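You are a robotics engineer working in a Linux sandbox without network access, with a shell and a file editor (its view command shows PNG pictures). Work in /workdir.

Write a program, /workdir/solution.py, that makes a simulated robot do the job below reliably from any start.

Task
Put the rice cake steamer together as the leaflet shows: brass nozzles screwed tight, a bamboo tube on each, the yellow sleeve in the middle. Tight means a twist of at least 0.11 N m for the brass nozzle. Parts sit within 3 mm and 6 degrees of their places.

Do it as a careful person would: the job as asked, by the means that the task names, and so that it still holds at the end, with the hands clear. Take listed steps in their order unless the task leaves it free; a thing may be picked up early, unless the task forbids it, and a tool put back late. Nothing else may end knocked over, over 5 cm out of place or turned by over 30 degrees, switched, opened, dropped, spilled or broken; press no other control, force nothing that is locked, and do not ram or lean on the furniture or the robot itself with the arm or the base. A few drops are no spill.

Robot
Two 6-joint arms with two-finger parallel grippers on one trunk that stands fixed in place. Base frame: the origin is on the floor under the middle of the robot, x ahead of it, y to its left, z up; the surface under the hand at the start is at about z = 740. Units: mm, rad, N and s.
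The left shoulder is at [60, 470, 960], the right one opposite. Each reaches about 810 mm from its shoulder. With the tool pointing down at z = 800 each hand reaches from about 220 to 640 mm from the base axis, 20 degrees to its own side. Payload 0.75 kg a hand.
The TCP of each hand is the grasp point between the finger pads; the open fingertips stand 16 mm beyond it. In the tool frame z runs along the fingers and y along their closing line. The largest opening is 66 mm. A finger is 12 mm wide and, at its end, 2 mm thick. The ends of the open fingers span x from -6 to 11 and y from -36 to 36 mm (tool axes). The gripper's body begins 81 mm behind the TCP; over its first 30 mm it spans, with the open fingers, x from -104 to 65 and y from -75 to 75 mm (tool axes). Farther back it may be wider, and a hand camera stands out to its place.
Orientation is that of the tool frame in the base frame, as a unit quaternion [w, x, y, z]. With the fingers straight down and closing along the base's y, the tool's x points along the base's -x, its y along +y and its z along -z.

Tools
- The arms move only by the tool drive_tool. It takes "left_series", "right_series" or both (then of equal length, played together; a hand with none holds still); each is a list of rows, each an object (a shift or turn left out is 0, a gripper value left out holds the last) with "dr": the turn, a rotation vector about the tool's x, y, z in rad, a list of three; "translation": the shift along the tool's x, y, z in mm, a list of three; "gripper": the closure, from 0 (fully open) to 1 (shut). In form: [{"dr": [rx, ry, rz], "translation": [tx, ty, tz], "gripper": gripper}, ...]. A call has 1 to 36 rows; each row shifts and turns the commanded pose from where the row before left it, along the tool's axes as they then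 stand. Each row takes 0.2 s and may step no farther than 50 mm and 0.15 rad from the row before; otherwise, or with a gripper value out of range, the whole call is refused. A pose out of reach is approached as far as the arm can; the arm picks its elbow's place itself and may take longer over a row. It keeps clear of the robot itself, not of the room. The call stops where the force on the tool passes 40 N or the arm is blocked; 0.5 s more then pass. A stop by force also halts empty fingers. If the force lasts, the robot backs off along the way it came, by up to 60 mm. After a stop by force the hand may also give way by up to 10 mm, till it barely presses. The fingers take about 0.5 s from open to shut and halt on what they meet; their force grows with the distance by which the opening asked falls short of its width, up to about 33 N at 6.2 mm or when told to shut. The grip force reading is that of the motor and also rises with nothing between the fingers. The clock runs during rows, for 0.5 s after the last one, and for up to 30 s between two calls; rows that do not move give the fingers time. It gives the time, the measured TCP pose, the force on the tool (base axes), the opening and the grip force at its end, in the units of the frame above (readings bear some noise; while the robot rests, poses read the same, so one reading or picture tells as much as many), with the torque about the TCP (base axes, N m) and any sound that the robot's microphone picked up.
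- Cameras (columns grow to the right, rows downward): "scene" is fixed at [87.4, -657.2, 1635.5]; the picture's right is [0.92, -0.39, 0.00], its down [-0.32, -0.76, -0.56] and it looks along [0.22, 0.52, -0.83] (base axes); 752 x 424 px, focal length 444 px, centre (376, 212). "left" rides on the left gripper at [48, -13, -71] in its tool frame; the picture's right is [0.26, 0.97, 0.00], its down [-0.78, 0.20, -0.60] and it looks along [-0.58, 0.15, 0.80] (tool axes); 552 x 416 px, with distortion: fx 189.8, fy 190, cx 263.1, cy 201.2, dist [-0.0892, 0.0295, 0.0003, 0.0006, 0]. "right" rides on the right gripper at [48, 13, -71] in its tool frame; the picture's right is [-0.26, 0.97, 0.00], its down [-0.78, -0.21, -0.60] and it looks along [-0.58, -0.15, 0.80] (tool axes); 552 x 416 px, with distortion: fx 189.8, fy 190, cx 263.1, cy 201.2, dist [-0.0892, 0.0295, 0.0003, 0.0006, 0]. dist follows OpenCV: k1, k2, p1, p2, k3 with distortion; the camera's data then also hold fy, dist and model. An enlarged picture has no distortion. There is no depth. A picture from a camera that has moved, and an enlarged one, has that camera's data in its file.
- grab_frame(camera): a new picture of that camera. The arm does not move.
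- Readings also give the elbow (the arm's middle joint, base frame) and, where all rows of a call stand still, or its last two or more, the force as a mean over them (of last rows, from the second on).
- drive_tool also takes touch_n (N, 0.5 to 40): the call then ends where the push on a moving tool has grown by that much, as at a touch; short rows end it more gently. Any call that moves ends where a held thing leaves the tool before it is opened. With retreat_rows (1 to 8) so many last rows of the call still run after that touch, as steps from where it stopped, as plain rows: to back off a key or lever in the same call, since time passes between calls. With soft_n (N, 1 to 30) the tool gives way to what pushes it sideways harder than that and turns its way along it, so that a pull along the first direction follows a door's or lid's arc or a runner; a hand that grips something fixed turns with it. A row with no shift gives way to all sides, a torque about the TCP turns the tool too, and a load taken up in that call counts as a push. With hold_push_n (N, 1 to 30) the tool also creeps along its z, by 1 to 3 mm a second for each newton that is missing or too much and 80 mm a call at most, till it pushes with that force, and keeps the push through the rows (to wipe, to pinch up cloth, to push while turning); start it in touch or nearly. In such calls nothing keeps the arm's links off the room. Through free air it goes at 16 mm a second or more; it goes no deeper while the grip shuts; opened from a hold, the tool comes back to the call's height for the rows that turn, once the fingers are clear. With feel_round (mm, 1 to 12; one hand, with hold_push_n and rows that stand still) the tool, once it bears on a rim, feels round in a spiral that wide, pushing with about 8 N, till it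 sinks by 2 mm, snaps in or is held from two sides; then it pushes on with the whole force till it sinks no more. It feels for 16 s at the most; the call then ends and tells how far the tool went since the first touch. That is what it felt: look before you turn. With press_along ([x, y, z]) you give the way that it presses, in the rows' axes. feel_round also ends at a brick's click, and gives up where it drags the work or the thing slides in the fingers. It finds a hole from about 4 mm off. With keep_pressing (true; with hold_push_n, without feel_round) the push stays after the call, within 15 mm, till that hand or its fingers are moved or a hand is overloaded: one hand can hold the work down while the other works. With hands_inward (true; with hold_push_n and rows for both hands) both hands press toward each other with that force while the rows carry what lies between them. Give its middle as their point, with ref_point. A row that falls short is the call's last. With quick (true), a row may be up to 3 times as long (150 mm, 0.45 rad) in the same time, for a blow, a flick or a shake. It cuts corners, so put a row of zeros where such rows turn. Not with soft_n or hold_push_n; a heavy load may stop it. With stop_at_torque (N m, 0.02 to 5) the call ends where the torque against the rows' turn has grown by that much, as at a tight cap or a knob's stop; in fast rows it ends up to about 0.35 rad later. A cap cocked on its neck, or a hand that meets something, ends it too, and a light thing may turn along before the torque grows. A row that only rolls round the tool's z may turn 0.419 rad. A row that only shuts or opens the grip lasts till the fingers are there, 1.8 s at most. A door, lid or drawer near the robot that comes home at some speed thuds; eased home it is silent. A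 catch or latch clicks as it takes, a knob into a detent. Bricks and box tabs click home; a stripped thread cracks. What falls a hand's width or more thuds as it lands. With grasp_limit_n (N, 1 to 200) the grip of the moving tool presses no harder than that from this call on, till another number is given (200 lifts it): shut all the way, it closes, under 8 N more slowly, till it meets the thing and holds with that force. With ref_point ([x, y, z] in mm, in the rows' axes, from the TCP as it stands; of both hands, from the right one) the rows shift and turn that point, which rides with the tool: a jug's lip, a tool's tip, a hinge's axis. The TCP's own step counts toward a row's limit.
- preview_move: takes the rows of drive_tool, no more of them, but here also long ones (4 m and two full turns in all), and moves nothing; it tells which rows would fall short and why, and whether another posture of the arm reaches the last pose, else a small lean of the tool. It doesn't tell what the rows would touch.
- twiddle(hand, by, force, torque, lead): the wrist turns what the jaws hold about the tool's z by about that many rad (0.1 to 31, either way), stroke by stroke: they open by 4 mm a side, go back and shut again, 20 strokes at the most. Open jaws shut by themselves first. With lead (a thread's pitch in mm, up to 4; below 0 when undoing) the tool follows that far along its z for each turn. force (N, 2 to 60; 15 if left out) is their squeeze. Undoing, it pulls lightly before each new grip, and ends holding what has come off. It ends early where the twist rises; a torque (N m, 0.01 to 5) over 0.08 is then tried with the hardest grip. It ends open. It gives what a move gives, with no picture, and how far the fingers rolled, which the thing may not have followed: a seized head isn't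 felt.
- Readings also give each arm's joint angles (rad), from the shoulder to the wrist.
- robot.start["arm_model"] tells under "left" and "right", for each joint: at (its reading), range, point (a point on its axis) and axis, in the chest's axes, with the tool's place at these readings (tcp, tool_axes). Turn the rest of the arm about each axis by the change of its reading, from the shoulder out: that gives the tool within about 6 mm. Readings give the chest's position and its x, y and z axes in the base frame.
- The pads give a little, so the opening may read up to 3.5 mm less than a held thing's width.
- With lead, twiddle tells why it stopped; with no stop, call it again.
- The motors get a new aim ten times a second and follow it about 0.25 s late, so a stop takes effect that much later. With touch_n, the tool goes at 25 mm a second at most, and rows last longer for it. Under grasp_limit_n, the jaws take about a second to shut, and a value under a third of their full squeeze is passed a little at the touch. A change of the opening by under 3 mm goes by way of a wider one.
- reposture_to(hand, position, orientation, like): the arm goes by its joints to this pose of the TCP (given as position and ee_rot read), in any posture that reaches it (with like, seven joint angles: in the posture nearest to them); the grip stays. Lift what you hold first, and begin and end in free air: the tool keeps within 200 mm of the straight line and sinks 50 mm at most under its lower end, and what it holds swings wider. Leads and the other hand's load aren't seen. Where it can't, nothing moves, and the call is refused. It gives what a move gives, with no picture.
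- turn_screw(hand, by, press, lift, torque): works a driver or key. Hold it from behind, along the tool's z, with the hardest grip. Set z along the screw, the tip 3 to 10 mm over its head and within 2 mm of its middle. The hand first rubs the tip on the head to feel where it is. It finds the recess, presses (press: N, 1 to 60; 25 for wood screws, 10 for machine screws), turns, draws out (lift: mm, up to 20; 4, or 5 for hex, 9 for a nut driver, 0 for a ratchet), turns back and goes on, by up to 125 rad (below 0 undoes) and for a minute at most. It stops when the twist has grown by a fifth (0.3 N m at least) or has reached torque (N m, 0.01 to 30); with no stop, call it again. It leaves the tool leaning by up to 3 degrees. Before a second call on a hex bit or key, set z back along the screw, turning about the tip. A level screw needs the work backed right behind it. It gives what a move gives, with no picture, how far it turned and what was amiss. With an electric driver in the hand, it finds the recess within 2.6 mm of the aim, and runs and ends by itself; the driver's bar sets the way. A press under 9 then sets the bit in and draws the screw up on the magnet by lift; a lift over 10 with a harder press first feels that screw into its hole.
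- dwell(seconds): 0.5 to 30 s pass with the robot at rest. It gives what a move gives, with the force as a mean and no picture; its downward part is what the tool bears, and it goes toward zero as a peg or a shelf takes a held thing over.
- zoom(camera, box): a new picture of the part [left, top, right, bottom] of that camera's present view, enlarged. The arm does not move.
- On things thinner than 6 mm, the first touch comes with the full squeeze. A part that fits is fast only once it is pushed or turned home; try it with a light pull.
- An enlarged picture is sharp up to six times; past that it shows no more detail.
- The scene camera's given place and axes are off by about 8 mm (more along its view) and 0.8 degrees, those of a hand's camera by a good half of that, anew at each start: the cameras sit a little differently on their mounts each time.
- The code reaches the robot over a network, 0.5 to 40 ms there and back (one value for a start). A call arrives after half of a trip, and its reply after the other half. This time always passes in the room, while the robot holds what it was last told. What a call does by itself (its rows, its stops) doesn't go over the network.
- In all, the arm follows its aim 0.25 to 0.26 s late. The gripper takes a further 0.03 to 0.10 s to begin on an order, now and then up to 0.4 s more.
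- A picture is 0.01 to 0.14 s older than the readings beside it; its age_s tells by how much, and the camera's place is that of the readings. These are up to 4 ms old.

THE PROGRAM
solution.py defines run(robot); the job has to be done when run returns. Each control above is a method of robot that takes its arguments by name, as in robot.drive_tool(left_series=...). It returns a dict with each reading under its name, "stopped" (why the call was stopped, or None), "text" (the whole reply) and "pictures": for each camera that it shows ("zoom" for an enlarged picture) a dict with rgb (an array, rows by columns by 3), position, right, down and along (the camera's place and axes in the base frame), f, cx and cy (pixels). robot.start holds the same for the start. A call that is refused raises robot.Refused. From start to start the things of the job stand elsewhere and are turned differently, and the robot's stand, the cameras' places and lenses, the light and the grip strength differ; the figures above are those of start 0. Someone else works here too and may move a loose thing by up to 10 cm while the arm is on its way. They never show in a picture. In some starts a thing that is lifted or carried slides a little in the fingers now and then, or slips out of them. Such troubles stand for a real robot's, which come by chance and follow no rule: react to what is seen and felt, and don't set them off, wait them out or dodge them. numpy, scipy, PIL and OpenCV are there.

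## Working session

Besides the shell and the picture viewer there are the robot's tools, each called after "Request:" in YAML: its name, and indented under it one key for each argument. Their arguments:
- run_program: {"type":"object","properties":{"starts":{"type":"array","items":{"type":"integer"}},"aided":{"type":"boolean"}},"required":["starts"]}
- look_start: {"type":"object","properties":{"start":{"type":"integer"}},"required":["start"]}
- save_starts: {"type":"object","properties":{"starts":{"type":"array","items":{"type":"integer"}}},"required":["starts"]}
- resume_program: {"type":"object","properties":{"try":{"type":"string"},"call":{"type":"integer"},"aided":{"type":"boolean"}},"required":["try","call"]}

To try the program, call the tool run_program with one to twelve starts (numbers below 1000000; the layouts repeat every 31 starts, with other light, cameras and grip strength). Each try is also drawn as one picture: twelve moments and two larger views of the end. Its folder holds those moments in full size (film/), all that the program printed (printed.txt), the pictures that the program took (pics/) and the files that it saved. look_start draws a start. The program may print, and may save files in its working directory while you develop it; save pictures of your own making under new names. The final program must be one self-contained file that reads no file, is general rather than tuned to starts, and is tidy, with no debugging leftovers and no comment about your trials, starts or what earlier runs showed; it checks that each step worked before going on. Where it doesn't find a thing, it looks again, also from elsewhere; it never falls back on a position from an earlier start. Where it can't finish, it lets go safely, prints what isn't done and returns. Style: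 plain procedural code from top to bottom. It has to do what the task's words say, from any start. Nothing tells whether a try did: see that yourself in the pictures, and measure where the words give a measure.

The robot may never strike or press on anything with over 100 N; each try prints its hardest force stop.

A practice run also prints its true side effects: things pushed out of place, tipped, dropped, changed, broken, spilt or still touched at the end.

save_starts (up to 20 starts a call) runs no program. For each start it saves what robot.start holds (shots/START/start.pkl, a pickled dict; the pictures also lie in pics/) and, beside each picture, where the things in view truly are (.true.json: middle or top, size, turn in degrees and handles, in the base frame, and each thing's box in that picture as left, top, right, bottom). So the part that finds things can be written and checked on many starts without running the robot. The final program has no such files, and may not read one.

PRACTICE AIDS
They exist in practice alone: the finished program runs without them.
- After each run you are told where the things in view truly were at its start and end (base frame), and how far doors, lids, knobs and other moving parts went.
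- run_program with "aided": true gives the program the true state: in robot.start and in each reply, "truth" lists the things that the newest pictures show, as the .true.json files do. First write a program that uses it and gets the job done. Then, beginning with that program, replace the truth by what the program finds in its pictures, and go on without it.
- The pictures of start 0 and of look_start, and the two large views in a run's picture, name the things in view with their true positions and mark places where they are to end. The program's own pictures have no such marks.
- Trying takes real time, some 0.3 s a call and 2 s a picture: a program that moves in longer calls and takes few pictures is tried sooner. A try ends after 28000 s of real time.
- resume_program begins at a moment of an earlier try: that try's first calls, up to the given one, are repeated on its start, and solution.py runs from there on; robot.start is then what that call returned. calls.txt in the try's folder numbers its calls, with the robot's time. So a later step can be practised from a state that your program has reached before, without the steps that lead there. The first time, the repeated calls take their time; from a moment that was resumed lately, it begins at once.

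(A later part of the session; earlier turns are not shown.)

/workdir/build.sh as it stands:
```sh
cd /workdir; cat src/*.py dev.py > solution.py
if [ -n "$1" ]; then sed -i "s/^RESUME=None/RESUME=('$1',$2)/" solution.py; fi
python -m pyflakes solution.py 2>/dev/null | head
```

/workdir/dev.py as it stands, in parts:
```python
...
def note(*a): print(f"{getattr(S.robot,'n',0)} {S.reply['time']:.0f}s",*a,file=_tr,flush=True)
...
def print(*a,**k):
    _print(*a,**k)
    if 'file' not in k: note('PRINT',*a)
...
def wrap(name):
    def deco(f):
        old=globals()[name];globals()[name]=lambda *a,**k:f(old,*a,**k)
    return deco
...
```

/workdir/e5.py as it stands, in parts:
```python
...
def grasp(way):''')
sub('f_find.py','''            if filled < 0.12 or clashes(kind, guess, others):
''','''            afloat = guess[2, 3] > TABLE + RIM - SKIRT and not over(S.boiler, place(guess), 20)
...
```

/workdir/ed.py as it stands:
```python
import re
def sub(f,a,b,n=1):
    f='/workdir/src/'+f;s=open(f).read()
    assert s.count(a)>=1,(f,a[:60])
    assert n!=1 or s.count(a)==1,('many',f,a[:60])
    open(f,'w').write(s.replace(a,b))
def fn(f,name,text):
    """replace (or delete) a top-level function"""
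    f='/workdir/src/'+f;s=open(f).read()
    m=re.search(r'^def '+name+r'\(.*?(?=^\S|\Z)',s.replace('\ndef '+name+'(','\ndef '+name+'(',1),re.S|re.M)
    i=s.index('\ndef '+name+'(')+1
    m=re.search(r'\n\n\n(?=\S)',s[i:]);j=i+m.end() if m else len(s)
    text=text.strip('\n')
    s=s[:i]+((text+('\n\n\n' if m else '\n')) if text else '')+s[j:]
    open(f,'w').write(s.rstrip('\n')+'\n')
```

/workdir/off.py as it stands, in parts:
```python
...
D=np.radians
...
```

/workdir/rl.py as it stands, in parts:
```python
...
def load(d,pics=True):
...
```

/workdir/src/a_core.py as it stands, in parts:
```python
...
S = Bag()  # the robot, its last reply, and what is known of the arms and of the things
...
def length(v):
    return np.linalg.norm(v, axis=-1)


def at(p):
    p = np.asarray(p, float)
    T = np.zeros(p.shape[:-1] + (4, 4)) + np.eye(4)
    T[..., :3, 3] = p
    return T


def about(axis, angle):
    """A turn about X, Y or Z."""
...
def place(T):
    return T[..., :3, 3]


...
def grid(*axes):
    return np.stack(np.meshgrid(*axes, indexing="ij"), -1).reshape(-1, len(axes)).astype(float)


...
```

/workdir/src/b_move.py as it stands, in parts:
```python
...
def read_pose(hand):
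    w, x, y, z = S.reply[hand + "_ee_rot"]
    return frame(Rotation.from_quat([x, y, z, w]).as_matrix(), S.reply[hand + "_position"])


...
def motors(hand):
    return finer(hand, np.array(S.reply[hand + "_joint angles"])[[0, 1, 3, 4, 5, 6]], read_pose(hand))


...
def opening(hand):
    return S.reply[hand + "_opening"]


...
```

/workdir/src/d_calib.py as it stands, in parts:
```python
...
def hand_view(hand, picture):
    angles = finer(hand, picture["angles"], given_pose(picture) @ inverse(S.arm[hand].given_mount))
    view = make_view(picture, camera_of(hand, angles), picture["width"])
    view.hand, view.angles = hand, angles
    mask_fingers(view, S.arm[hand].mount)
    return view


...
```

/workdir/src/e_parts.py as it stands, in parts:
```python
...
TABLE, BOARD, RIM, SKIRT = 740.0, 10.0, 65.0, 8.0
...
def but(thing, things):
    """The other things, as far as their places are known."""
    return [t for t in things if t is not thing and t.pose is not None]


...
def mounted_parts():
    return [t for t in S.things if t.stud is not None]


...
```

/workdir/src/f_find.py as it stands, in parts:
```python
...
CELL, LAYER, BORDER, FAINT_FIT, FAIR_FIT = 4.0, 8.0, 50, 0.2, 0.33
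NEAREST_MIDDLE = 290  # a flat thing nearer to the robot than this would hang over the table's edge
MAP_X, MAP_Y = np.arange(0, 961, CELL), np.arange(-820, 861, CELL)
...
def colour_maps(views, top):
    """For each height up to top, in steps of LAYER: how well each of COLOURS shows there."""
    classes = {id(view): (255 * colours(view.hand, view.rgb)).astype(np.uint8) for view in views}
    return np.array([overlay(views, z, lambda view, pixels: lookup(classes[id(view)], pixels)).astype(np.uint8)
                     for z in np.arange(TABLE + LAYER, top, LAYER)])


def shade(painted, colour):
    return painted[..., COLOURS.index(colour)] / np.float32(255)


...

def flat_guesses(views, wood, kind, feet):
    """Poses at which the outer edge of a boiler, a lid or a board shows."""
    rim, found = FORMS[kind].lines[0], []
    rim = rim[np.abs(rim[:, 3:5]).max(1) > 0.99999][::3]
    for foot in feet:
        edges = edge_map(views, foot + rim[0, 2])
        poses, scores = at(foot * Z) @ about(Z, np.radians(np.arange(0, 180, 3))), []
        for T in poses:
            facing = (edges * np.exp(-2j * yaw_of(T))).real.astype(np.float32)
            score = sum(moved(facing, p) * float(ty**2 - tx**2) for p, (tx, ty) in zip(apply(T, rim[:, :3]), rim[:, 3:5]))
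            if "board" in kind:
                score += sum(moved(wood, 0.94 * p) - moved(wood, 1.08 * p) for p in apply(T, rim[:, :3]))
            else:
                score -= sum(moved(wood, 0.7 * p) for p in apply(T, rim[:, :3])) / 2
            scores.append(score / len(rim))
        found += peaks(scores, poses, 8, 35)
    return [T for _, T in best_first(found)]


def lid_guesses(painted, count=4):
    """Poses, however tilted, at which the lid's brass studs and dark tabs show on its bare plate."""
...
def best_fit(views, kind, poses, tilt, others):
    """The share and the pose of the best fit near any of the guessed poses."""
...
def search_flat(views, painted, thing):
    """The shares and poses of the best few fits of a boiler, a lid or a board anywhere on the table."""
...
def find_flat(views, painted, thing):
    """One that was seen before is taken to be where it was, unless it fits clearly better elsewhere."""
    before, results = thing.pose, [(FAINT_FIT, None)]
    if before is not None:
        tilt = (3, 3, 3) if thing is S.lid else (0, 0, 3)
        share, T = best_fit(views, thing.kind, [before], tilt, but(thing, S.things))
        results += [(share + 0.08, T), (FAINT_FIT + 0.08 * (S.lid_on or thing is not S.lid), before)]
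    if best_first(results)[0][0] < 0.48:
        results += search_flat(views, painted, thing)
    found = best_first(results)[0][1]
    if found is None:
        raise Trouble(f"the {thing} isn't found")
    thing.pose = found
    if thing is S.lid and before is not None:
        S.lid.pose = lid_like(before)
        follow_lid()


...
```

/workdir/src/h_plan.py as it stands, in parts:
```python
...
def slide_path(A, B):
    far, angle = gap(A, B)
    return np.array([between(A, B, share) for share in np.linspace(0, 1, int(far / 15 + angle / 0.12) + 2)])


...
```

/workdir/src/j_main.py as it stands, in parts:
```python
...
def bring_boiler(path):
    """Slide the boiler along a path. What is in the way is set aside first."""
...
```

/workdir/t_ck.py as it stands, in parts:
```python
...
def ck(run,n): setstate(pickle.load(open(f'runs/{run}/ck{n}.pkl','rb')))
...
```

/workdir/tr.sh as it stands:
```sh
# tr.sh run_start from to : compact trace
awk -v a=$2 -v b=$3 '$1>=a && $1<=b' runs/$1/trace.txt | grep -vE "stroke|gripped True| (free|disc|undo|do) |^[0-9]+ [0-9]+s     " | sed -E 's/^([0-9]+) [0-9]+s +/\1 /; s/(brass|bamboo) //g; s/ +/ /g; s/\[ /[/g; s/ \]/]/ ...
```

View /workdir/m.png

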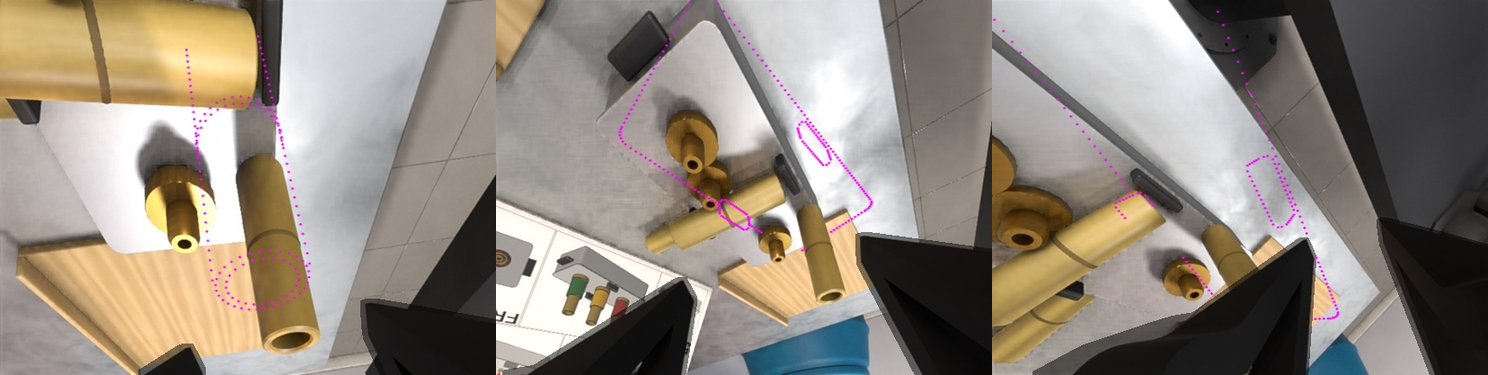

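```bash
cd /workdir && cat rl.py; cat > t_sv.py <<'EOF'
exec(open('t_ck.py').read())
def survey_views(run,a,b,base=0):
    L=load(run,False);out=[]
    for n in range(a-base,b-base+1):
        nm,k,r=L[n]
        if 'left_opening' in r and nm!='grab_frame': S.reply=r
        if nm=='grab_frame':
            h=k['camera'];p=dict(r['pictures'][h]);p['rgb']=cv2.imdecode(p['rgb'],1)
            out.append(hand_view(h,{**p,"angles": motors(h), "width": opening(h), "tool": read_pose(h)}));tr=r.get('truth')
    return out
def pp(T): return f"{np.round(T[:3,3],1)} z{np.round(np.degrees(T[:2,2]),1)} yaw{np.degrees(np.arctan2(T[1,0],T[0,0])):.1f}"
EOF
cat > t_x.py <<'EOF'
exec(open('t_sv.py').read())
for a,b in ((961,1024),(1029,1089),(1097,1159)):
    ck('029_start34',961);views=survey_views('029_start34',a,b,952);print(len(views))
    painted=colour_maps(views,930)
    true=at([416,22,797])@about(Z,D(87))
    for oth in ([],but(S.lid,S.things)):
        sh,T=best_fit(views,'lid',[true],(3,3,3),oth);print('true',f'{sh:.2f}',pp(T))
    sh,T=best_fit(views,'lid',[S.lid.pose],(3,3,3),but(S.lid,S.things));print('before',f'{sh:.2f}',pp(T))
    print([pp(T) for T in flat_guesses(views,shade(painted,'wood')[0],'lid',[797])[:4]])
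    print([pp(T) for T in flat_guesses(views,shade(painted,'wood')[0],'lid',[740,750,797])[:4]])
    for sh,T in search_flat(views,painted,S.lid): print('   ',f'{sh:.2f}',pp(T))
EOF
python t_x.py
```

```text
import pickle,cv2,glob,numpy as np
def load(d,pics=True):
    if not d.startswith('runs'): d=glob.glob('runs/'+d+'*')[0] if '_' not in d else 'runs/'+d
    out=[];f=open(d+'/log.pkl','rb')
    while True:
        try: n,k,r=pickle.load(f)
        except (EOFError,pickle.UnpicklingError): break
        if pics:
            for p in r['pictures'].values(): p['rgb']=cv2.imdecode(p['rgb'],1)
        out.append((n,k,r))
    return out
20
true 0.25 [417.4  21.5 792.9] z[-1.2  0.2] yaw86.8
true 0.30 [417.3  21.4 793.6] z[-1.   0.2] yaw86.7
before 0.10 [396.1  25.9 793.9] z[-0.5 -0.3] yaw100.3
['[416.  24. 797.] z[0. 0.] yaw87.0', '[468.  80. 797.] z[0. 0.] yaw0.0', '[ 372. -500.  797.] z[0. 0.] yaw0.0', '[ 236. -440.  797.] z[0. 0.] yaw90.0']
['[312. -28. 740.] z[0. 0.] yaw90.0', '[ 368. -516.  740.] z[0. 0.] yaw0.0', '[312.  24. 740.] z[0. 0.] yaw90.0', '[480. 128. 740.] z[0. 0.] yaw0.0']
    0.15 [ 366.1 -516.4  742.5] z[-1.6 -6.9] yaw0.4
    0.12 [490.6 126.2 734.8] z[-4.6  2.5] yaw0.1
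    0.12 [ 289.2 -514.   747.6] z[ 1.3 -2.6] yaw-0.4
    0.09 [ 411.5 -584.7  900.2] z[ 41.7 -16.2] yaw42.7
    0.10 [ 401.3 -575.4  908.1] z[ 41.4 -14.1] yaw45.3
    0.08 [ 434.4 -603.5  912.5] z[-35.1  39. ] yaw55.8
    0.10 [ 421.7 -612.3  898.2] z[-24.2  44.7] yaw48.1
20
true 0.27 [417.4  21.3 793.5] z[-1.7  0.1] yaw87.0
true 0.31 [417.4  21.3 793.7] z[-1.6  0.1] yaw86.9
before 0.13 [395.4  22.7 790.8] z[ 0.3 -0.1] yaw100.8
['[ 360. -496.  797.] z[0. 0.] yaw0.0', '[ 232. -184.  797.] z[0. 0.] yaw90.0', '[636. 640. 797.] z[0. 0.] yaw171.0', '[ 236. -220.  797.] z[0. 0.] yaw93.0']
['[512. 128. 740.] z[0. 0.] yaw0.0', '[ 368. -516.  740.] z[0. 0.] yaw0.0', '[372. 560. 740.] z[0. 0.] yaw0.0', '[312. -28. 740.] z[0. 0.] yaw90.0']
    0.14 [525.4 124.8 734.8] z[2.6 4.1] yaw2.8
    0.14 [ 367.3 -512.9  747.6] z[-5.4 -4.9] yaw2.2
    0.16 [369.3 567.5 731.4] z[-0.8  6.2] yaw0.2
    0.16 [421.   23.2 842. ] z[-44.8  12.3] yaw82.6
    0.14 [398.7  21.6 864.9] z[-48.5 -11.4] yaw87.7
    0.39 [331.6  35.7 870.8] z[ 34.5 -25.1] yaw68.4
    0.19 [ 498.1 -543.3  900.7] z[36.8  7.9] yaw140.0
20
true 0.26 [417.3  21.1 793.5] z[-0.5 -0.1] yaw86.8
true 0.28 [417.   20.8 794.5] z[-0.7  0.8] yaw86.5
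before 0.11 [395.8   9.3 795.1] z[-0.2 -0.2] yaw99.7
['[300.   0. 797.] z[0. 0.] yaw90.0', '[300.  36. 797.] z[0. 0.] yaw90.0', '[416.  24. 797.] z[0. 0.] yaw87.0', '[300.  72. 797.] z[0. 0.] yaw90.0']
['[308.  24. 740.] z[0. 0.] yaw90.0', '[308. -28. 740.] z[0. 0.] yaw90.0', '[ 368. -512.  740.] z[0. 0.] yaw0.0', '[300.   0. 797.] z[0. 0.] yaw90.0']
    0.13 [ 366.6 -512.1  742. ] z[-2.5 -5.1] yaw0.3
    0.16 [298.    8.7 804.1] z[-8.8  1. ] yaw89.2
    0.13 [493.2 126.7 732.1] z[-3.7 -0. ] yaw-0.1
    0.23 [ 426.5 -587.7  911.9] z[-31.3 -41.7] yaw128.2
    0.12 [ 415.8 -545.4  892.8] z[-41.6 -31.3] yaw119.6
    0.20 [ 446.3 -597.7  909.1] z[ 43.6 -23. ] yaw78.7
    0.11 [404.4 -46.2 798.6] z[ -4.3 -31.7] yaw175.4
```

```bash
cd /workdir && cat > e8.py <<'EOF'
from ed import *
fn('f_find.py','peaks','''
def peaks(scores, poses, count, apart, near=None):
    """The best scores and poses, given a map of scores for each pose at the origin; anywhere, or near a point."""
    scores = np.array(scores, np.float32)
    best, which, found = scores.max(0), scores.argmax(0), []
    x, y = MAP_X[BORDER:-BORDER, None], MAP_Y[None, BORDER:-BORDER]
    if near is not None:
        best[np.hypot(x - near[0], y - near[1]) > 130] = -9
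    for _ in range(count):
        i, j = np.unravel_index(best.argmax(), best.shape)
        found.append((best[i, j], at([x[i, 0], y[0, j], 0]) @ poses[which[i, j]]))
        best[np.hypot(x - x[i, 0], y - y[0, j]) < apart] = -9
    return found
''')
sub('f_find.py','def flat_guesses(views, wood, kind, feet):','def flat_guesses(views, wood, kind, feet, near=None):')
sub('f_find.py','found += peaks(scores, poses, 8, 35)','found += peaks(scores, poses, 8, 35, near)')
fn('f_find.py','search_flat','''
def flat_candidates(views, painted, thing):
    """Where a boiler, a lid or a board may be. A lid with parts on it stays on the boiler, and near its old place."""
    kind, wood, on_boiler = thing.kind, shade(painted, "wood")[0], TABLE + RIM - SKIRT
    if thing is S.lid and S.lid_on and mounted_parts():
        return flat_guesses(views, wood, kind, [on_boiler], place(thing.pose))[:6]
    feet = [TABLE] if thing is not S.lid else [TABLE, TABLE + BOARD] + [on_boiler] * (S.table is not None)
    rivals = [place(o.pose) for o in but(thing, S.boards if thing in S.boards else [S.boiler, S.lid])]
    guesses = [T for T in flat_guesses(views, wood, kind, feet) if T[0, 3] > NEAREST_MIDDLE
               and all(length(place(T) - p) > 110 or abs(T[2, 3] - p[2]) > 30 for p in rivals)]
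    return guesses[:3] + (lid_guesses(painted) if thing is S.lid else [])


def search_flat(views, painted, thing):
    """The shares and poses of the best few fits of a boiler, a lid or a board."""
    others = but(thing, [S.boiler, S.lid] + S.boards)
    if thing is S.lid:
        bank, pitch, yaw = grid((0, -0.09, 0.09), (0, -0.06, 0.06), (0, -0.04, 0.04)).T
        turns, tilt = about(Z, yaw) @ about(Y, pitch) @ about(X, bank), (4, 4, 3)
    else:
        yaws = {"boiler": (0,), "nozzle board": (0, 180), "tube board": (0, 90, 180, 270)}[thing.kind]
        turns, tilt = about(Z, np.radians(yaws)), (0, 0, 3)
    return [best_fit(views, thing.kind, T @ turns, tilt, others) for T in flat_candidates(views, painted, thing)]
''')
sub('f_find.py','''        results += [(share + 0.08, T), (FAINT_FIT + 0.08 * (S.lid_on or thing is not S.lid), before)]''',
'''        results += [(share + 0.08, T), (FAINT_FIT + (0.01 * S.lid_on if thing is S.lid else 0.08), before)]''')
EOF
python e8.py; cat > t_x.py <<'EOF'
exec(open('t_sv.py').read())
for a,b in ((961,1024),(1029,1089),(1097,1159)):
    ck('029_start34',961);views=survey_views('029_start34',a,b,952)
    painted=colour_maps(views,930)
    for sh,T in search_flat(views,painted,S.lid): print('   ',f'{sh:.2f}',pp(T))
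    find_flat(views,painted,S.lid);print(pp(S.lid.pose))
EOF
python t_x.py
```

```text
    0.25 [417.3  21.6 793.2] z[-0.9  0.3] yaw86.7
    0.12 [457.8  76.9 792.8] z[-0.2  4.4] yaw-0.8
    0.10 [450.9 -42.5 796.5] z[-1.1 -0.8] yaw175.4
    0.21 [303.5  24.9 788.1] z[-5.1 -2. ] yaw89.5
    0.15 [299.7 116.4 802.1] z[-0.4  3.9] yaw89.5
    0.19 [299.5 -14.3 799. ] z[-5.4  3. ] yaw86.5
[417.3  21.6 793.2] z[-0.9  0.3] yaw86.7
    0.14 [301.   13.6 789.9] z[-2.9 -4.1] yaw91.2
    0.27 [417.4  21.2 793.5] z[-1.8  0.1] yaw87.0
    0.16 [297.9 -12.5 805.4] z[-5.4 -1.4] yaw87.3
    0.12 [293.1  61.2 802.7] z[-5.6  1.2] yaw85.6
    0.11 [465.2 -15.7 798. ] z[3.6 2.6] yaw3.2
    0.12 [467.   96.1 800.5] z[0.7 6.8] yaw-1.9
[417.4  21.2 793.5] z[-1.8  0.1] yaw87.0
    0.16 [298.    8.7 804.1] z[-8.8  1. ] yaw89.2
    0.15 [302.3  36.5 803.2] z[-3.  -2.6] yaw87.3
    0.25 [418.2  20.7 792.5] z[-1.8  0.1] yaw87.1
    0.16 [297.7  58.2 797.2] z[-2.2 -3.8] yaw87.3
    0.10 [471.9  91.3 793.9] z[ 3.2 -5.6] yaw-3.4
    0.16 [301.6 -49.3 787.7] z[-5.1 -4.4] yaw89.1
[418.2  20.7 792.5] z[-1.8  0.1] yaw87.1
```

```bash
cd /workdir && cat >> dev.py <<'EOF'
FAKE=1
_done=set()
@wrap('aim_at')
def _(old,view,under,rel):
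    g=old(view,under,rel)
    if FAKE and under is S.boiler and 'seat' not in _done:
        k=int(abs(S.robot.start['left_position'][0]*10))%4;note('FALSE SEAT',k);return g@at([(0,8,0),(0,-8,0),(8,0,0),(-7,5,0)][k])
    return g
@wrap('check_steamer')
def _(old):
    _done.add('seat');return old()
@wrap('step_for_room')
def _(old):
    n=sum(t.kind!='nozzle' for t in mounted_parts())
    if FAKE and n in (1,2,4) and n not in _done:
        _done.add(n);d={1:(-30,10,0),2:(35,-10,0),4:(-35,0,0)}[n];path=slide_path(S.boiler.pose,at(d)@S.boiler.pose);note('FAKE DRAG',pp(path[-1]))
        return 'fake drag',lambda:bring_boiler(path)
    return old()
EOF
sh build.sh
```

```text
(no output)
```

Request:
run_program:
  starts: [33,35,38,40]
  aided: true

```text
start 33: the program ran to its end; ended at 1725 s after 1238 calls; force stops 0; side effects: none; picture: runs/030_start33/film.png
truly, at the start (base frame, mm): steamer boiler middle [451.0, 20.0, 772.0], turned -32.0 degrees; steamer lid middle [485.0, 368.0, 764.0], turned -87.0 degrees; bamboo tube middle [307.0, -293.0, 805.0], turned -106.0 degrees; red rattan sleeve middle [316.0, -223.0, 777.0], turned -105.0 degrees; bamboo tube middle [476.0, -253.0, 805.0], turned -54.0 degrees; yellow rattan sleeve middle [373.0, -407.0, 767.0], turned 173.0 degrees; bamboo tube middle [359.0, -148.0, 805.0], turned -47.0 degrees; green rattan sleeve middle [555.0, -220.0, 767.0], turned 2.0 degrees; brass nozzle middle [273.0, 273.0, 757.0], turned -99.0 degrees; brass nozzle middle [332.0, 418.0, 767.0], turned -165.0 degrees; brass nozzle middle [586.0, 182.0, 757.0], turned -76.0 degrees; nozzle board middle [445.0, 366.0, 756.0], turned -87.0 degrees; tube board middle [403.0, -242.0, 756.0], turned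 -90.0 degrees
truly, at the end (base frame, mm): steamer boiler middle [346.0, -10.0, 772.0], turned -80.0 degrees; steamer lid middle [345.0, -9.0, 811.0], turned -80.0 degrees; bamboo tube middle [357.0, -79.0, 875.0], turned -122.0 degrees; red rattan sleeve middle [332.0, 59.0, 848.0], turned -53.0 degrees; bamboo tube middle [345.0, -8.0, 875.0], turned -43.0 degrees; yellow rattan sleeve middle [344.0, -9.0, 848.0], turned -96.0 degrees; bamboo tube middle [332.0, 59.0, 875.0], turned 12.0 degrees; green rattan sleeve middle [357.0, -78.0, 848.0], turned 164.0 degrees; brass nozzle middle [345.0, -9.0, 826.0], turned -117.0 degrees; brass nozzle middle [333.0, 60.0, 826.0], turned 156.0 degrees; brass nozzle middle [357.0, -78.0, 826.0], turned -14.0 degrees; nozzle board middle [445.0, 366.0, 756.0], turned -87.0 degrees; tube board middle [404.0, -247.0, 756.0], turned -89.0 degrees; red tea towel middle [452.0, -746.0, 762.0]
While putting the lid on: the lid doesn't go down into its place.
While putting the lid on: the lid isn't seen where it should be.
While putting the nozzles on: the brass nozzle isn't seen where it should be.
The steamer is put together.
time 1725 cpu 148 MB 284

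start 35: the program ran to its end; ended at 1268 s after 929 calls; force stops 0; side effects: none; picture: runs/030_start35/film.png
truly, at the start (base frame, mm): steamer boiler middle [567.0, 34.0, 772.0], turned -179.0 degrees; steamer lid middle [547.0, 293.0, 764.0], turned -84.0 degrees; bamboo tube middle [676.0, -218.0, 795.0], turned 32.0 degrees; red rattan sleeve middle [442.0, -94.0, 767.0], turned 139.0 degrees; bamboo tube middle [480.0, -314.0, 805.0], turned -79.0 degrees; yellow rattan sleeve middle [379.0, -270.0, 767.0], turned 83.0 degrees; bamboo tube middle [463.0, -166.0, 795.0], turned 15.0 degrees; green rattan sleeve middle [493.0, -439.0, 767.0], turned 95.0 degrees; brass nozzle middle [398.0, 306.0, 767.0], turned -178.0 degrees; brass nozzle middle [401.0, 425.0, 764.0], turned 128.0 degrees; brass nozzle middle [378.0, 137.0, 762.0], turned -132.0 degrees; tube board middle [510.0, -305.0, 756.0], turned -90.0 degrees; nozzle board middle [507.0, 289.0, 756.0], turned -84.0 degrees
truly, at the end (base frame, mm): steamer boiler middle [385.0, -11.0, 772.0], turned 100.0 degrees; steamer lid middle [382.0, -3.0, 811.0], turned -80.0 degrees; bamboo tube middle [394.0, -72.0, 875.0], turned 128.0 degrees; red rattan sleeve middle [371.0, 67.0, 848.0], turned -131.0 degrees; bamboo tube middle [382.0, -3.0, 875.0], turned -68.0 degrees; yellow rattan sleeve middle [381.0, -3.0, 848.0], turned 131.0 degrees; bamboo tube middle [370.0, 66.0, 875.0], turned 44.0 degrees; green rattan sleeve middle [394.0, -72.0, 848.0], turned 114.0 degrees; brass nozzle middle [394.0, -72.0, 826.0], turned 54.0 degrees; brass nozzle middle [382.0, -3.0, 826.0], turned 14.0 degrees; brass nozzle middle [371.0, 66.0, 826.0], turned -163.0 degrees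; nozzle board middle [507.0, 289.0, 756.0], turned -84.0 degrees; tube board middle [510.0, -305.0, 756.0], turned -90.0 degrees
The steamer is put together.
time 1268 cpu 87 MB 251

start 38: the program ran to its end; ended at 1431 s after 1020 calls; force stops 1, the hardest at 52 N; side effects: none; picture: runs/030_start38/film.png
truly, at the start (base frame, mm): steamer boiler middle [594.0, 137.0, 772.0], turned -91.0 degrees; steamer lid middle [517.0, 443.0, 764.0], turned -84.0 degrees; bamboo tube middle [313.0, -108.0, 795.0], turned -149.0 degrees; red rattan sleeve middle [418.0, -12.0, 767.0], turned -121.0 degrees; bamboo tube middle [377.0, -123.0, 805.0], turned -10.0 degrees; yellow rattan sleeve middle [352.0, 161.0, 767.0], turned 69.0 degrees; bamboo tube middle [510.0, -323.0, 795.0], turned -148.0 degrees; green rattan sleeve middle [421.0, -202.0, 777.0], turned -116.0 degrees; brass nozzle middle [342.0, 541.0, 767.0], turned 129.0 degrees; brass nozzle middle [329.0, 247.0, 757.0], turned -171.0 degrees; brass nozzle middle [393.0, 456.0, 767.0], turned 131.0 degrees; tube board middle [444.0, -141.0, 756.0], turned -89.0 degrees; nozzle board middle [478.0, 439.0, 756.0], turned -84.0 degrees
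truly, at the end (base frame, mm): steamer boiler middle [424.0, 154.0, 772.0], turned -87.0 degrees; steamer lid middle [424.0, 162.0, 811.0], turned -87.0 degrees; bamboo tube middle [421.0, 232.0, 875.0], turned -38.0 degrees; red rattan sleeve middle [420.0, 232.0, 848.0], turned 146.0 degrees; bamboo tube middle [424.0, 162.0, 875.0], turned 94.0 degrees; yellow rattan sleeve middle [425.0, 161.0, 848.0], turned -141.0 degrees; bamboo tube middle [428.0, 92.0, 875.0], turned -5.0 degrees; green rattan sleeve middle [428.0, 91.0, 848.0], turned -13.0 degrees; brass nozzle middle [421.0, 232.0, 826.0], turned 91.0 degrees; brass nozzle middle [428.0, 92.0, 826.0], turned -169.0 degrees; brass nozzle middle [424.0, 162.0, 826.0], turned 166.0 degrees; nozzle board middle [478.0, 439.0, 756.0], turned -84.0 degrees; red tea towel middle [502.0, -646.0, 762.0]
While putting the nozzles on: the left arm was stopped.
While putting the lid on: the left arm was stopped.
The steamer is put together.
time 1431 cpu 109 MB 258

start 40: the program ran to its end; ended at 1359 s after 990 calls; force stops 0; side effects: none; picture: runs/030_start40/film.png
truly, at the start (base frame, mm): steamer boiler middle [571.0, 13.0, 772.0], turned -98.0 degrees; steamer lid middle [525.0, 338.0, 764.0], turned -91.0 degrees; bamboo tube middle [401.0, -326.0, 805.0], turned -19.0 degrees; red rattan sleeve middle [601.0, -278.0, 767.0], turned -54.0 degrees; bamboo tube middle [413.0, -158.0, 805.0], turned -169.0 degrees; yellow rattan sleeve middle [333.0, -103.0, 759.0], turned -151.0 degrees; bamboo tube middle [461.0, -242.0, 805.0], turned -4.0 degrees; green rattan sleeve middle [424.0, -99.0, 767.0], turned 77.0 degrees; brass nozzle middle [323.0, 376.0, 757.0],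 turned 81.0 degrees; brass nozzle middle [416.0, 157.0, 757.0], turned -32.0 degrees; brass nozzle middle [337.0, 228.0, 757.0], turned -5.0 degrees; tube board middle [460.0, -255.0, 756.0], turned -90.0 degrees; nozzle board middle [485.0, 339.0, 756.0], turned -91.0 degrees
truly, at the end (base frame, mm): steamer boiler middle [363.0, 17.0, 772.0], turned -87.0 degrees; steamer lid middle [362.0, 24.0, 811.0], turned -87.0 degrees; bamboo tube middle [366.0, -46.0, 875.0], turned 42.0 degrees; red rattan sleeve middle [359.0, 95.0, 848.0], turned -35.0 degrees; bamboo tube middle [359.0, 94.0, 875.0], turned -76.0 degrees; yellow rattan sleeve middle [361.0, 24.0, 848.0], turned 60.0 degrees; bamboo tube middle [361.0, 24.0, 875.0], turned 81.0 degrees; green rattan sleeve middle [365.0, -46.0, 848.0], turned 167.0 degrees; brass nozzle middle [358.0, 94.0, 826.0], turned 55.0 degrees; brass nozzle middle [366.0, -45.0, 826.0], turned -60.0 degrees; brass nozzle middle [362.0, 24.0, 826.0], turned -28.0 degrees; nozzle board middle [485.0, 339.0, 756.0], turned -91.0 degrees; tube board middle [460.0, -255.0, 756.0], turned -90.0 degrees
While checking the steamer: the lid isn't seen where it should be.
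The steamer is put together.
time 1359 cpu 108 MB 257
```

```bash
cd /workdir; for s in 33 35 38 40; do echo == $s; grep -E "FALSE|FAKE|seated|meas lid|meas boiler|PRINT|EVENT" runs/030_start$s/trace.txt | sed -E 's/^([0-9]+) [0-9]+s +/\1 /; s/(brass|bamboo) //g; s/ +/ /g; s/\[ /[/g; s/ \]/]/g; s/z\[-?0\. -?0\.\] //g; s/ d \[[^]]*\]//' | cut -c1-120 | uniq -f1 | awk -v s=$s 's!=33 || NR>30' | head -34; done
```

```text
== 33
255 meas lid [377.4 10.9 818.8] z[-0.5 -1.5] yaw93.2 0.76 TRUE [377, 11, 836] -87 T2
262 meas lid [372.3 9.4 802.6] z[-0.3 0.3] yaw93.0 0.77 TRUE [372, 10, 819] -87 T0
262 PRINT While putting the lid on: the lid doesn't go down into its place.
339 meas lid [383.8 15.8 802.2] z[-3.6 18.9] yaw91.6 0.34 TRUE [382, 25, 819] -87 T4
339 PRINT While putting the lid on: the lid isn't seen where it should be.
406 meas lid [382.4 23.7 803.3] z[-3.2 -2.3] yaw92.7 0.67 TRUE [382, 25, 819] -87 T4
419 meas boiler [381.6 -16.8 740.3] yaw97.7 0.68 TRUE [380, -15, 772] -82 T0
423 meas lid [381.3 -13.3 818.7] z[0.7 0.2] yaw97.6 0.71 TRUE [382, -12, 835] -82 T1
441 meas lid [381.6 -16.6 797.1] z[0.3 0.] yaw97.7 0.61 TRUE [381, -16, 811] -82 T0
441 seated True 0.5 0.3 [381.6 -17.2 740.] yaw97.7 TRUE [380, -16, 772] -82 T0
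478 PRINT While putting the nozzles on: the nozzle isn't seen where it should be.
546 meas lid [381.1 -16.6 797.] z[-0.2 -0.1] yaw97.8 0.59 TRUE [381, -16, 811] -82 T0
546 seated True 0.8 0.2 [381.1 -17.4 740.] yaw97.8 TRUE [380, -16, 772] -82 T0
560 meas lid [381.6 -17.4 795.9] z[0.2 0.1] yaw97.7 0.75 TRUE [381, -16, 811] -82 T0
693 meas lid [380. -18.5 795.6] z[0.4 -0.] yaw97.1 0.67 TRUE [380, -17, 811] -83 T0
829 meas lid [379.4 -18. 795.6] z[-0.3 0.4] yaw96.6 0.71 TRUE [380, -17, 811] -83 T0
982 FAKE DRAG [347.1 -4.9 740.] yaw96.6
1011 meas lid [344.6 -2.5 797.2] z[0.1 -0.1] yaw99.6 0.64 TRUE [345, -2, 811] -80 T0
1011 seated True 1.6 0.1 [345.3 -4. 740.] yaw99.6 TRUE [344, -2, 772] -80 T0
1040 FAKE DRAG [379.4 -12.6 740.] yaw99.6
1063 meas lid [380.7 -12.9 797.2] z[-0.1 -0.1] yaw98.6 0.64 TRUE [381, -13, 811] -82 T0
1063 seated True 1.0 0.2 [381.1 -13.8 740.] yaw98.5 TRUE [380, -12, 772] -82 T0
1128 FAKE DRAG [344.3 -13. 740.] yaw98.6
1157 meas lid [344.9 -9.7 797.1] z[0.1 -0.1] yaw100.0 0.63 TRUE [345, -9, 811] -80 T0
1157 seated True 2.6 0.1 [347.2 -11.9 740.] yaw99.9 TRUE [346, -10, 772] -80 T0
1237 meas lid [344.8 -9.3 797.1] z[0. -0.1] yaw100.1 0.66 TRUE [345, -9, 811] -80 T0
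1237 seated True 2.7 0.2 [347.3 -11.5 740.] yaw100.0 TRUE [346, -10, 772] -80 T0
1238 PRINT The steamer is put together.
1238 PRINT time 1725 cpu 148 MB 284
== 35
118 meas boiler [568.9 33.3 738.4] yaw1.0 0.71 TRUE [567, 34, 772] -179 T0
139 meas boiler [424.6 -28.5 734.7] yaw-80.7 0.61 TRUE [421, -27, 772] 99 T0
143 meas lid [547.6 291.4 749.5] z[-0.2 -0.6] yaw96.5 0.74 TRUE [547, 293, 764] -84 T0
156 meas boiler [421.2 -30.5 737.1] yaw-80.5 0.71 TRUE [421, -27, 772] 99 T0
156 FALSE SEAT 2
160 meas lid [421.6 -25.3 817.1] z[0.4 0.7] yaw99.3 0.68 TRUE [422, -23, 833] -81 T1
182 meas lid [420.4 -21.3 797.7] z[0.3 -0.] yaw99.5 0.56 TRUE [421, -20, 811] -81 T0
182 seated None 1.6 0.3 [421.4 -22.6 740.] yaw99.6 TRUE [422, -28, 772] 99 T0
187 meas lid [421.3 -20.9 796.3] z[-0.2 0.4] yaw99.3 0.70 TRUE [421, -20, 811] -81 T0
187 seated True 3.1 0.5 [421.5 -24. 740.] yaw99.2 TRUE [422, -28, 772] 99 T0
203 meas lid [421.5 -21.9 796.1] z[0.2 0.5] yaw99.6 0.64 TRUE [421, -20, 811] -81 T0
342 meas lid [420.7 -22.5 796.3] z[0.2 0.1] yaw99.2 0.67 TRUE [421, -21, 811] -81 T0
484 meas lid [421.5 -23.1 796.1] z[-1. -0.3] yaw99.0 0.74 TRUE [422, -21, 811] -81 T0
643 FAKE DRAG [385.7 -7.4 740.] yaw99.0
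670 meas lid [381.2 -4.5 797.1] z[-0.1 1.2] yaw100.2 0.76 TRUE [381, -4, 811] -80 T0
670 seated True 4.0 1.2 [384.5 -1.8 740.] yaw100.3 TRUE [383, -12, 772] 100 T0
703 FAKE DRAG [416.5 -14.8 740.] yaw100.2
722 meas lid [412.5 -9.9 797.3] z[0.4 1.] yaw100.6 0.68 TRUE [411, -9, 811] -79 T0
722 seated None 3.7 1.0 [415.1 -13. 740.] yaw100.7 TRUE [412, -17, 772] 101 T0
725 meas lid [411.4 -9.7 796.] z[-0.1 0.4] yaw100.6 0.74 TRUE [411, -9, 811] -79 T0
725 seated None 4.0 0.5 [415.1 -13. 740.] yaw100.7 TRUE [412, -17, 772] 101 T0
730 meas lid [410.6 -9.9 796.3] z[-0.4 -0.1] yaw101.0 0.66 TRUE [411, -9, 811] -79 T0
730 seated None 4.3 0.4 [415.1 -13. 740.] yaw100.7 TRUE [412, -17, 772] 101 T0
734 meas lid [412.8 -9. 795.9] z[0.3 -0.1] yaw100.7 0.78 TRUE [411, -9, 811] -79 T0
734 seated None 4.4 0.3 [415.1 -13. 740.] yaw100.7 TRUE [412, -17, 772] 101 T0
738 meas lid [411.4 -9.9 795.8] z[-0.2 -0.4] yaw101.0 0.65 TRUE [411, -9, 811] -79 T0
738 seated True 1.9 0.5 [411.4 -9.7 740.] yaw100.9 TRUE [412, -17, 772] 101 T0
808 FAKE DRAG [377.3 -9.2 740.] yaw101.0
829 meas lid [380.8 -4.6 796.8] z[0.4 -0.2] yaw99.9 0.57 TRUE [382, -3, 811] -80 T0
829 seated None 7.7 0.5 [375.3 -7.7 740.] yaw100.8 TRUE [385, -11, 772] 100 T0
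834 meas lid [382.2 -4.2 796.] z[0.1 0.5] yaw99.5 0.75 TRUE [382, -3, 811] -80 T0
834 seated None 10.0 0.5 [375.3 -7.7 740.] yaw100.8 TRUE [385, -11, 772] 100 T0
837 meas lid [382.7 -3.6 795.3] z[-0.2 0.3] yaw99.6 0.77 TRUE [382, -3, 811] -80 T0
837 seated None 10.3 0.4 [375.3 -7.7 740.] yaw100.8 TRUE [385, -11, 772] 100 T0
== 38
65 meas boiler [594.4 138.3 738.] yaw89.5 0.73 TRUE [594, 137, 772] -91 T0
79 meas boiler [449.1 155.3 737.6] yaw90.6 0.62 TRUE [448, 155, 772] -89 T0
83 meas lid [517.3 441.3 748.7] z[-0.1 -0.1] yaw96.1 0.77 TRUE [517, 443, 764] -84 T0
91 meas boiler [449.6 152.8 739.6] yaw90.9 0.68 TRUE [448, 155, 772] -89 T0
91 FALSE SEAT 2
95 meas lid [449.4 160.7 822.1] z[0.4 0.7] yaw91.4 0.75 TRUE [449, 162, 838] -89 T1
117 meas lid [451.2 161.9 797.9] z[0.4 0.1] yaw91.3 0.64 TRUE [451, 162, 811] -89 T0
117 seated None 1.5 0.4 [451.3 160.4 740.] yaw91.3 TRUE [450, 154, 772] -89 T0
120 meas lid [451.1 161.1 796.8] z[0.1 0.3] yaw91.2 0.71 TRUE [451, 162, 811] -89 T0
120 seated None 0.9 0.3 [451.3 160.4 740.] yaw91.3 TRUE [450, 154, 772] -89 T0
123 meas lid [451. 160. 795.6] z[-0.1 -0.3] yaw91.3 0.72 TRUE [451, 162, 811] -89 T0
123 seated None 2.0 0.3 [451.3 160.4 740.] yaw91.3 TRUE [450, 154, 772] -89 T0
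127 meas lid [451.2 161.1 798.4] z[0.2 0.1] yaw91.1 0.70 TRUE [451, 162, 811] -89 T0
127 seated True 3.1 0.2 [451.2 158. 740.] yaw91.1 TRUE [450, 154, 772] -89 T0
144 meas lid [450.6 160.4 795.7] z[-0.1 0.2] yaw91.2 0.77 TRUE [451, 162, 811] -89 T0
279 EVENT stopped in row 2 (left hand): the held thing left the tool; the commanded pose is now the measured one None
279 PRINT While putting the nozzles on: the left arm was stopped.
345 meas lid [452. 159.2 795.4] z[0.2 -0.6] yaw91.2 0.70 TRUE [451, 160, 811] -89 T0
345 seated None 2.7 0.6 [452.1 159.9 740.] yaw91.1 TRUE [450, 153, 772] -89 T0
349 meas lid [451.6 160. 798.4] z[0.2 0.] yaw91.0 0.73 TRUE [451, 160, 811] -89 T0
349 seated True 3.1 0.2 [451.2 156.9 740.] yaw91.1 TRUE [450, 153, 772] -89 T0
363 meas lid [451.2 159.6 795.6] z[-0.3 -0.2] yaw91.0 0.71 TRUE [451, 160, 811] -89 T0
493 meas lid [450.9 160.1 796.3] z[0.3 0.5] yaw90.9 0.73 TRUE [450, 160, 811] -89 T0
651 FAKE DRAG [421.3 169.9 740.] yaw90.9
707 FAKE DRAG [486.4 150. 740.] yaw90.9
811 FAKE DRAG [416.5 159.4 740.] yaw90.9
833 meas lid [420.4 161.9 797.1] z[0.2 0.2] yaw93.1 0.72 TRUE [421, 163, 811] -87 T0
833 seated None 8.2 0.3 [416.7 158.3 740.] yaw90.7 TRUE [422, 155, 772] -87 T0
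838 meas lid [421.3 162.1 797.6] z[0.5 -0.2] yaw93.2 0.77 TRUE [421, 163, 811] -87 T0
838 seated None 9.3 0.6 [416.7 158.3 740.] yaw90.7 TRUE [422, 155, 772] -87 T0
842 meas lid [420.7 160.7 796.7] z[0.1 -0.3] yaw93.3 0.79 TRUE [421, 163, 811] -87 T0
842 seated None 9.0 0.3 [416.7 158.3 740.] yaw90.7 TRUE [422, 155, 772] -87 T0
846 meas lid [422.6 159.3 797.6] z[0. 0.3] yaw93.4 0.71 TRUE [421, 163, 811] -87 T0
846 seated True 3.6 0.3 [423.1 155.7 740.] yaw93.4 TRUE [422, 155, 772] -87 T0
== 40
141 meas boiler [572.9 12.9 739.5] yaw81.5 0.82 TRUE [571, 13, 772] -98 T0
163 meas boiler [383.5 25. 737.3] yaw90.8 0.79 TRUE [382, 24, 772] -89 T0
167 meas lid [525.9 337.8 750.1] z[-0.2 -0.1] yaw89.4 0.78 TRUE [525, 338, 764] -91 T0
175 meas boiler [384.6 22.6 739.5] yaw91.2 0.69 TRUE [382, 24, 772] -89 T0
175 FALSE SEAT 2
179 meas lid [385.9 31.2 818.6] z[0.5 0.1] yaw91.8 0.79 TRUE [385, 32, 834] -88 T1
199 meas lid [384.8 30.5 797.4] z[0.3 -0.3] yaw91.2 0.61 TRUE [384, 29, 811] -89 T0
199 seated True 2.1 0.4 [384.2 28.4 740.] yaw91.2 TRUE [383, 22, 772] -89 T0
216 meas lid [385.9 29.8 795.4] z[-0.4 -0.] yaw91.1 0.75 TRUE [384, 29, 811] -89 T0
364 meas lid [383.5 28.3 796.2] z[0.6 0.5] yaw90.3 0.69 TRUE [383, 28, 811] -89 T0
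496 meas lid [381.5 29.1 796.] z[-0.3 -0.3] yaw90.5 0.71 TRUE [380, 29, 811] -89 T0
657 FAKE DRAG [348.5 39.8 740.] yaw90.5
680 meas lid [348.4 39.7 796.9] z[0.3 -0.5] yaw90.8 0.71 TRUE [347, 39, 811] -89 T0
680 seated True 1.8 0.6 [349.7 38. 740.] yaw90.8 TRUE [348, 32, 772] -89 T0
713 FAKE DRAG [383.5 28.7 740.] yaw90.8
738 meas lid [375.9 24.1 797.9] z[-0.5 1.1] yaw92.1 0.61 TRUE [375, 24, 811] -88 T0
738 seated None 8.5 1.2 [383. 27.4 740.] yaw91.4 TRUE [374, 16, 772] -88 T0
741 meas lid [373.9 24.3 799.4] z[-0.3 1.4] yaw91.1 0.66 TRUE [375, 24, 811] -88 T0
741 seated None 9.9 1.5 [383. 27.4 740.] yaw91.4 TRUE [374, 16, 772] -88 T0
746 meas lid [375.3 22.4 797.8] z[0.4 0.4] yaw91.7 0.70 TRUE [375, 24, 811] -88 T0
746 seated True 2.9 0.6 [375.6 19.5 740.] yaw91.8 TRUE [374, 16, 772] -88 T0
810 FAKE DRAG [341.4 22.5 740.] yaw91.7
837 meas lid [341.4 23.6 797.] yaw92.3 0.42 TRUE [362, 24, 811] -87 T0
837 PRINT While checking the steamer: the lid isn't seen where it should be.
902 meas lid [361.2 23.7 801.6] z[0.3 1.6] yaw92.7 0.59 TRUE [362, 24, 811] -87 T0
902 seated None 18.0 1.7 [344.7 24.3 740.] yaw91.9 TRUE [363, 17, 772] -87 T0
905 meas lid [363.5 23.6 800.7] z[-0.3 2.3] yaw93.6 0.61 TRUE [362, 24, 811] -87 T0
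905 seated None 21.9 2.3 [344.7 24.3 740.] yaw91.9 TRUE [363, 17, 772] -87 T0
909 meas lid [361.5 23.6 799.6] z[0.2 0.7] yaw93.1 0.63 TRUE [362, 24, 811] -87 T0
909 seated None 19.1 0.7 [344.7 24.3 740.] yaw91.9 TRUE [363, 17, 772] -87 T0
912 meas lid [363.3 24.1 797.6] z[0.2 0.4] yaw93.3 0.76 TRUE [362, 24, 811] -87 T0
912 seated None 21.1 0.5 [344.7 24.3 740.] yaw91.9 TRUE [363, 17, 772] -87 T0
916 meas lid [364. 23.6 797.7] z[-0.6 0.] yaw93.4 0.76 TRUE [362, 24, 811] -87 T0
916 seated None 22.1 0.6 [344.7 24.3 740.] yaw91.9 TRUE [363, 17, 772] -87 T0
```

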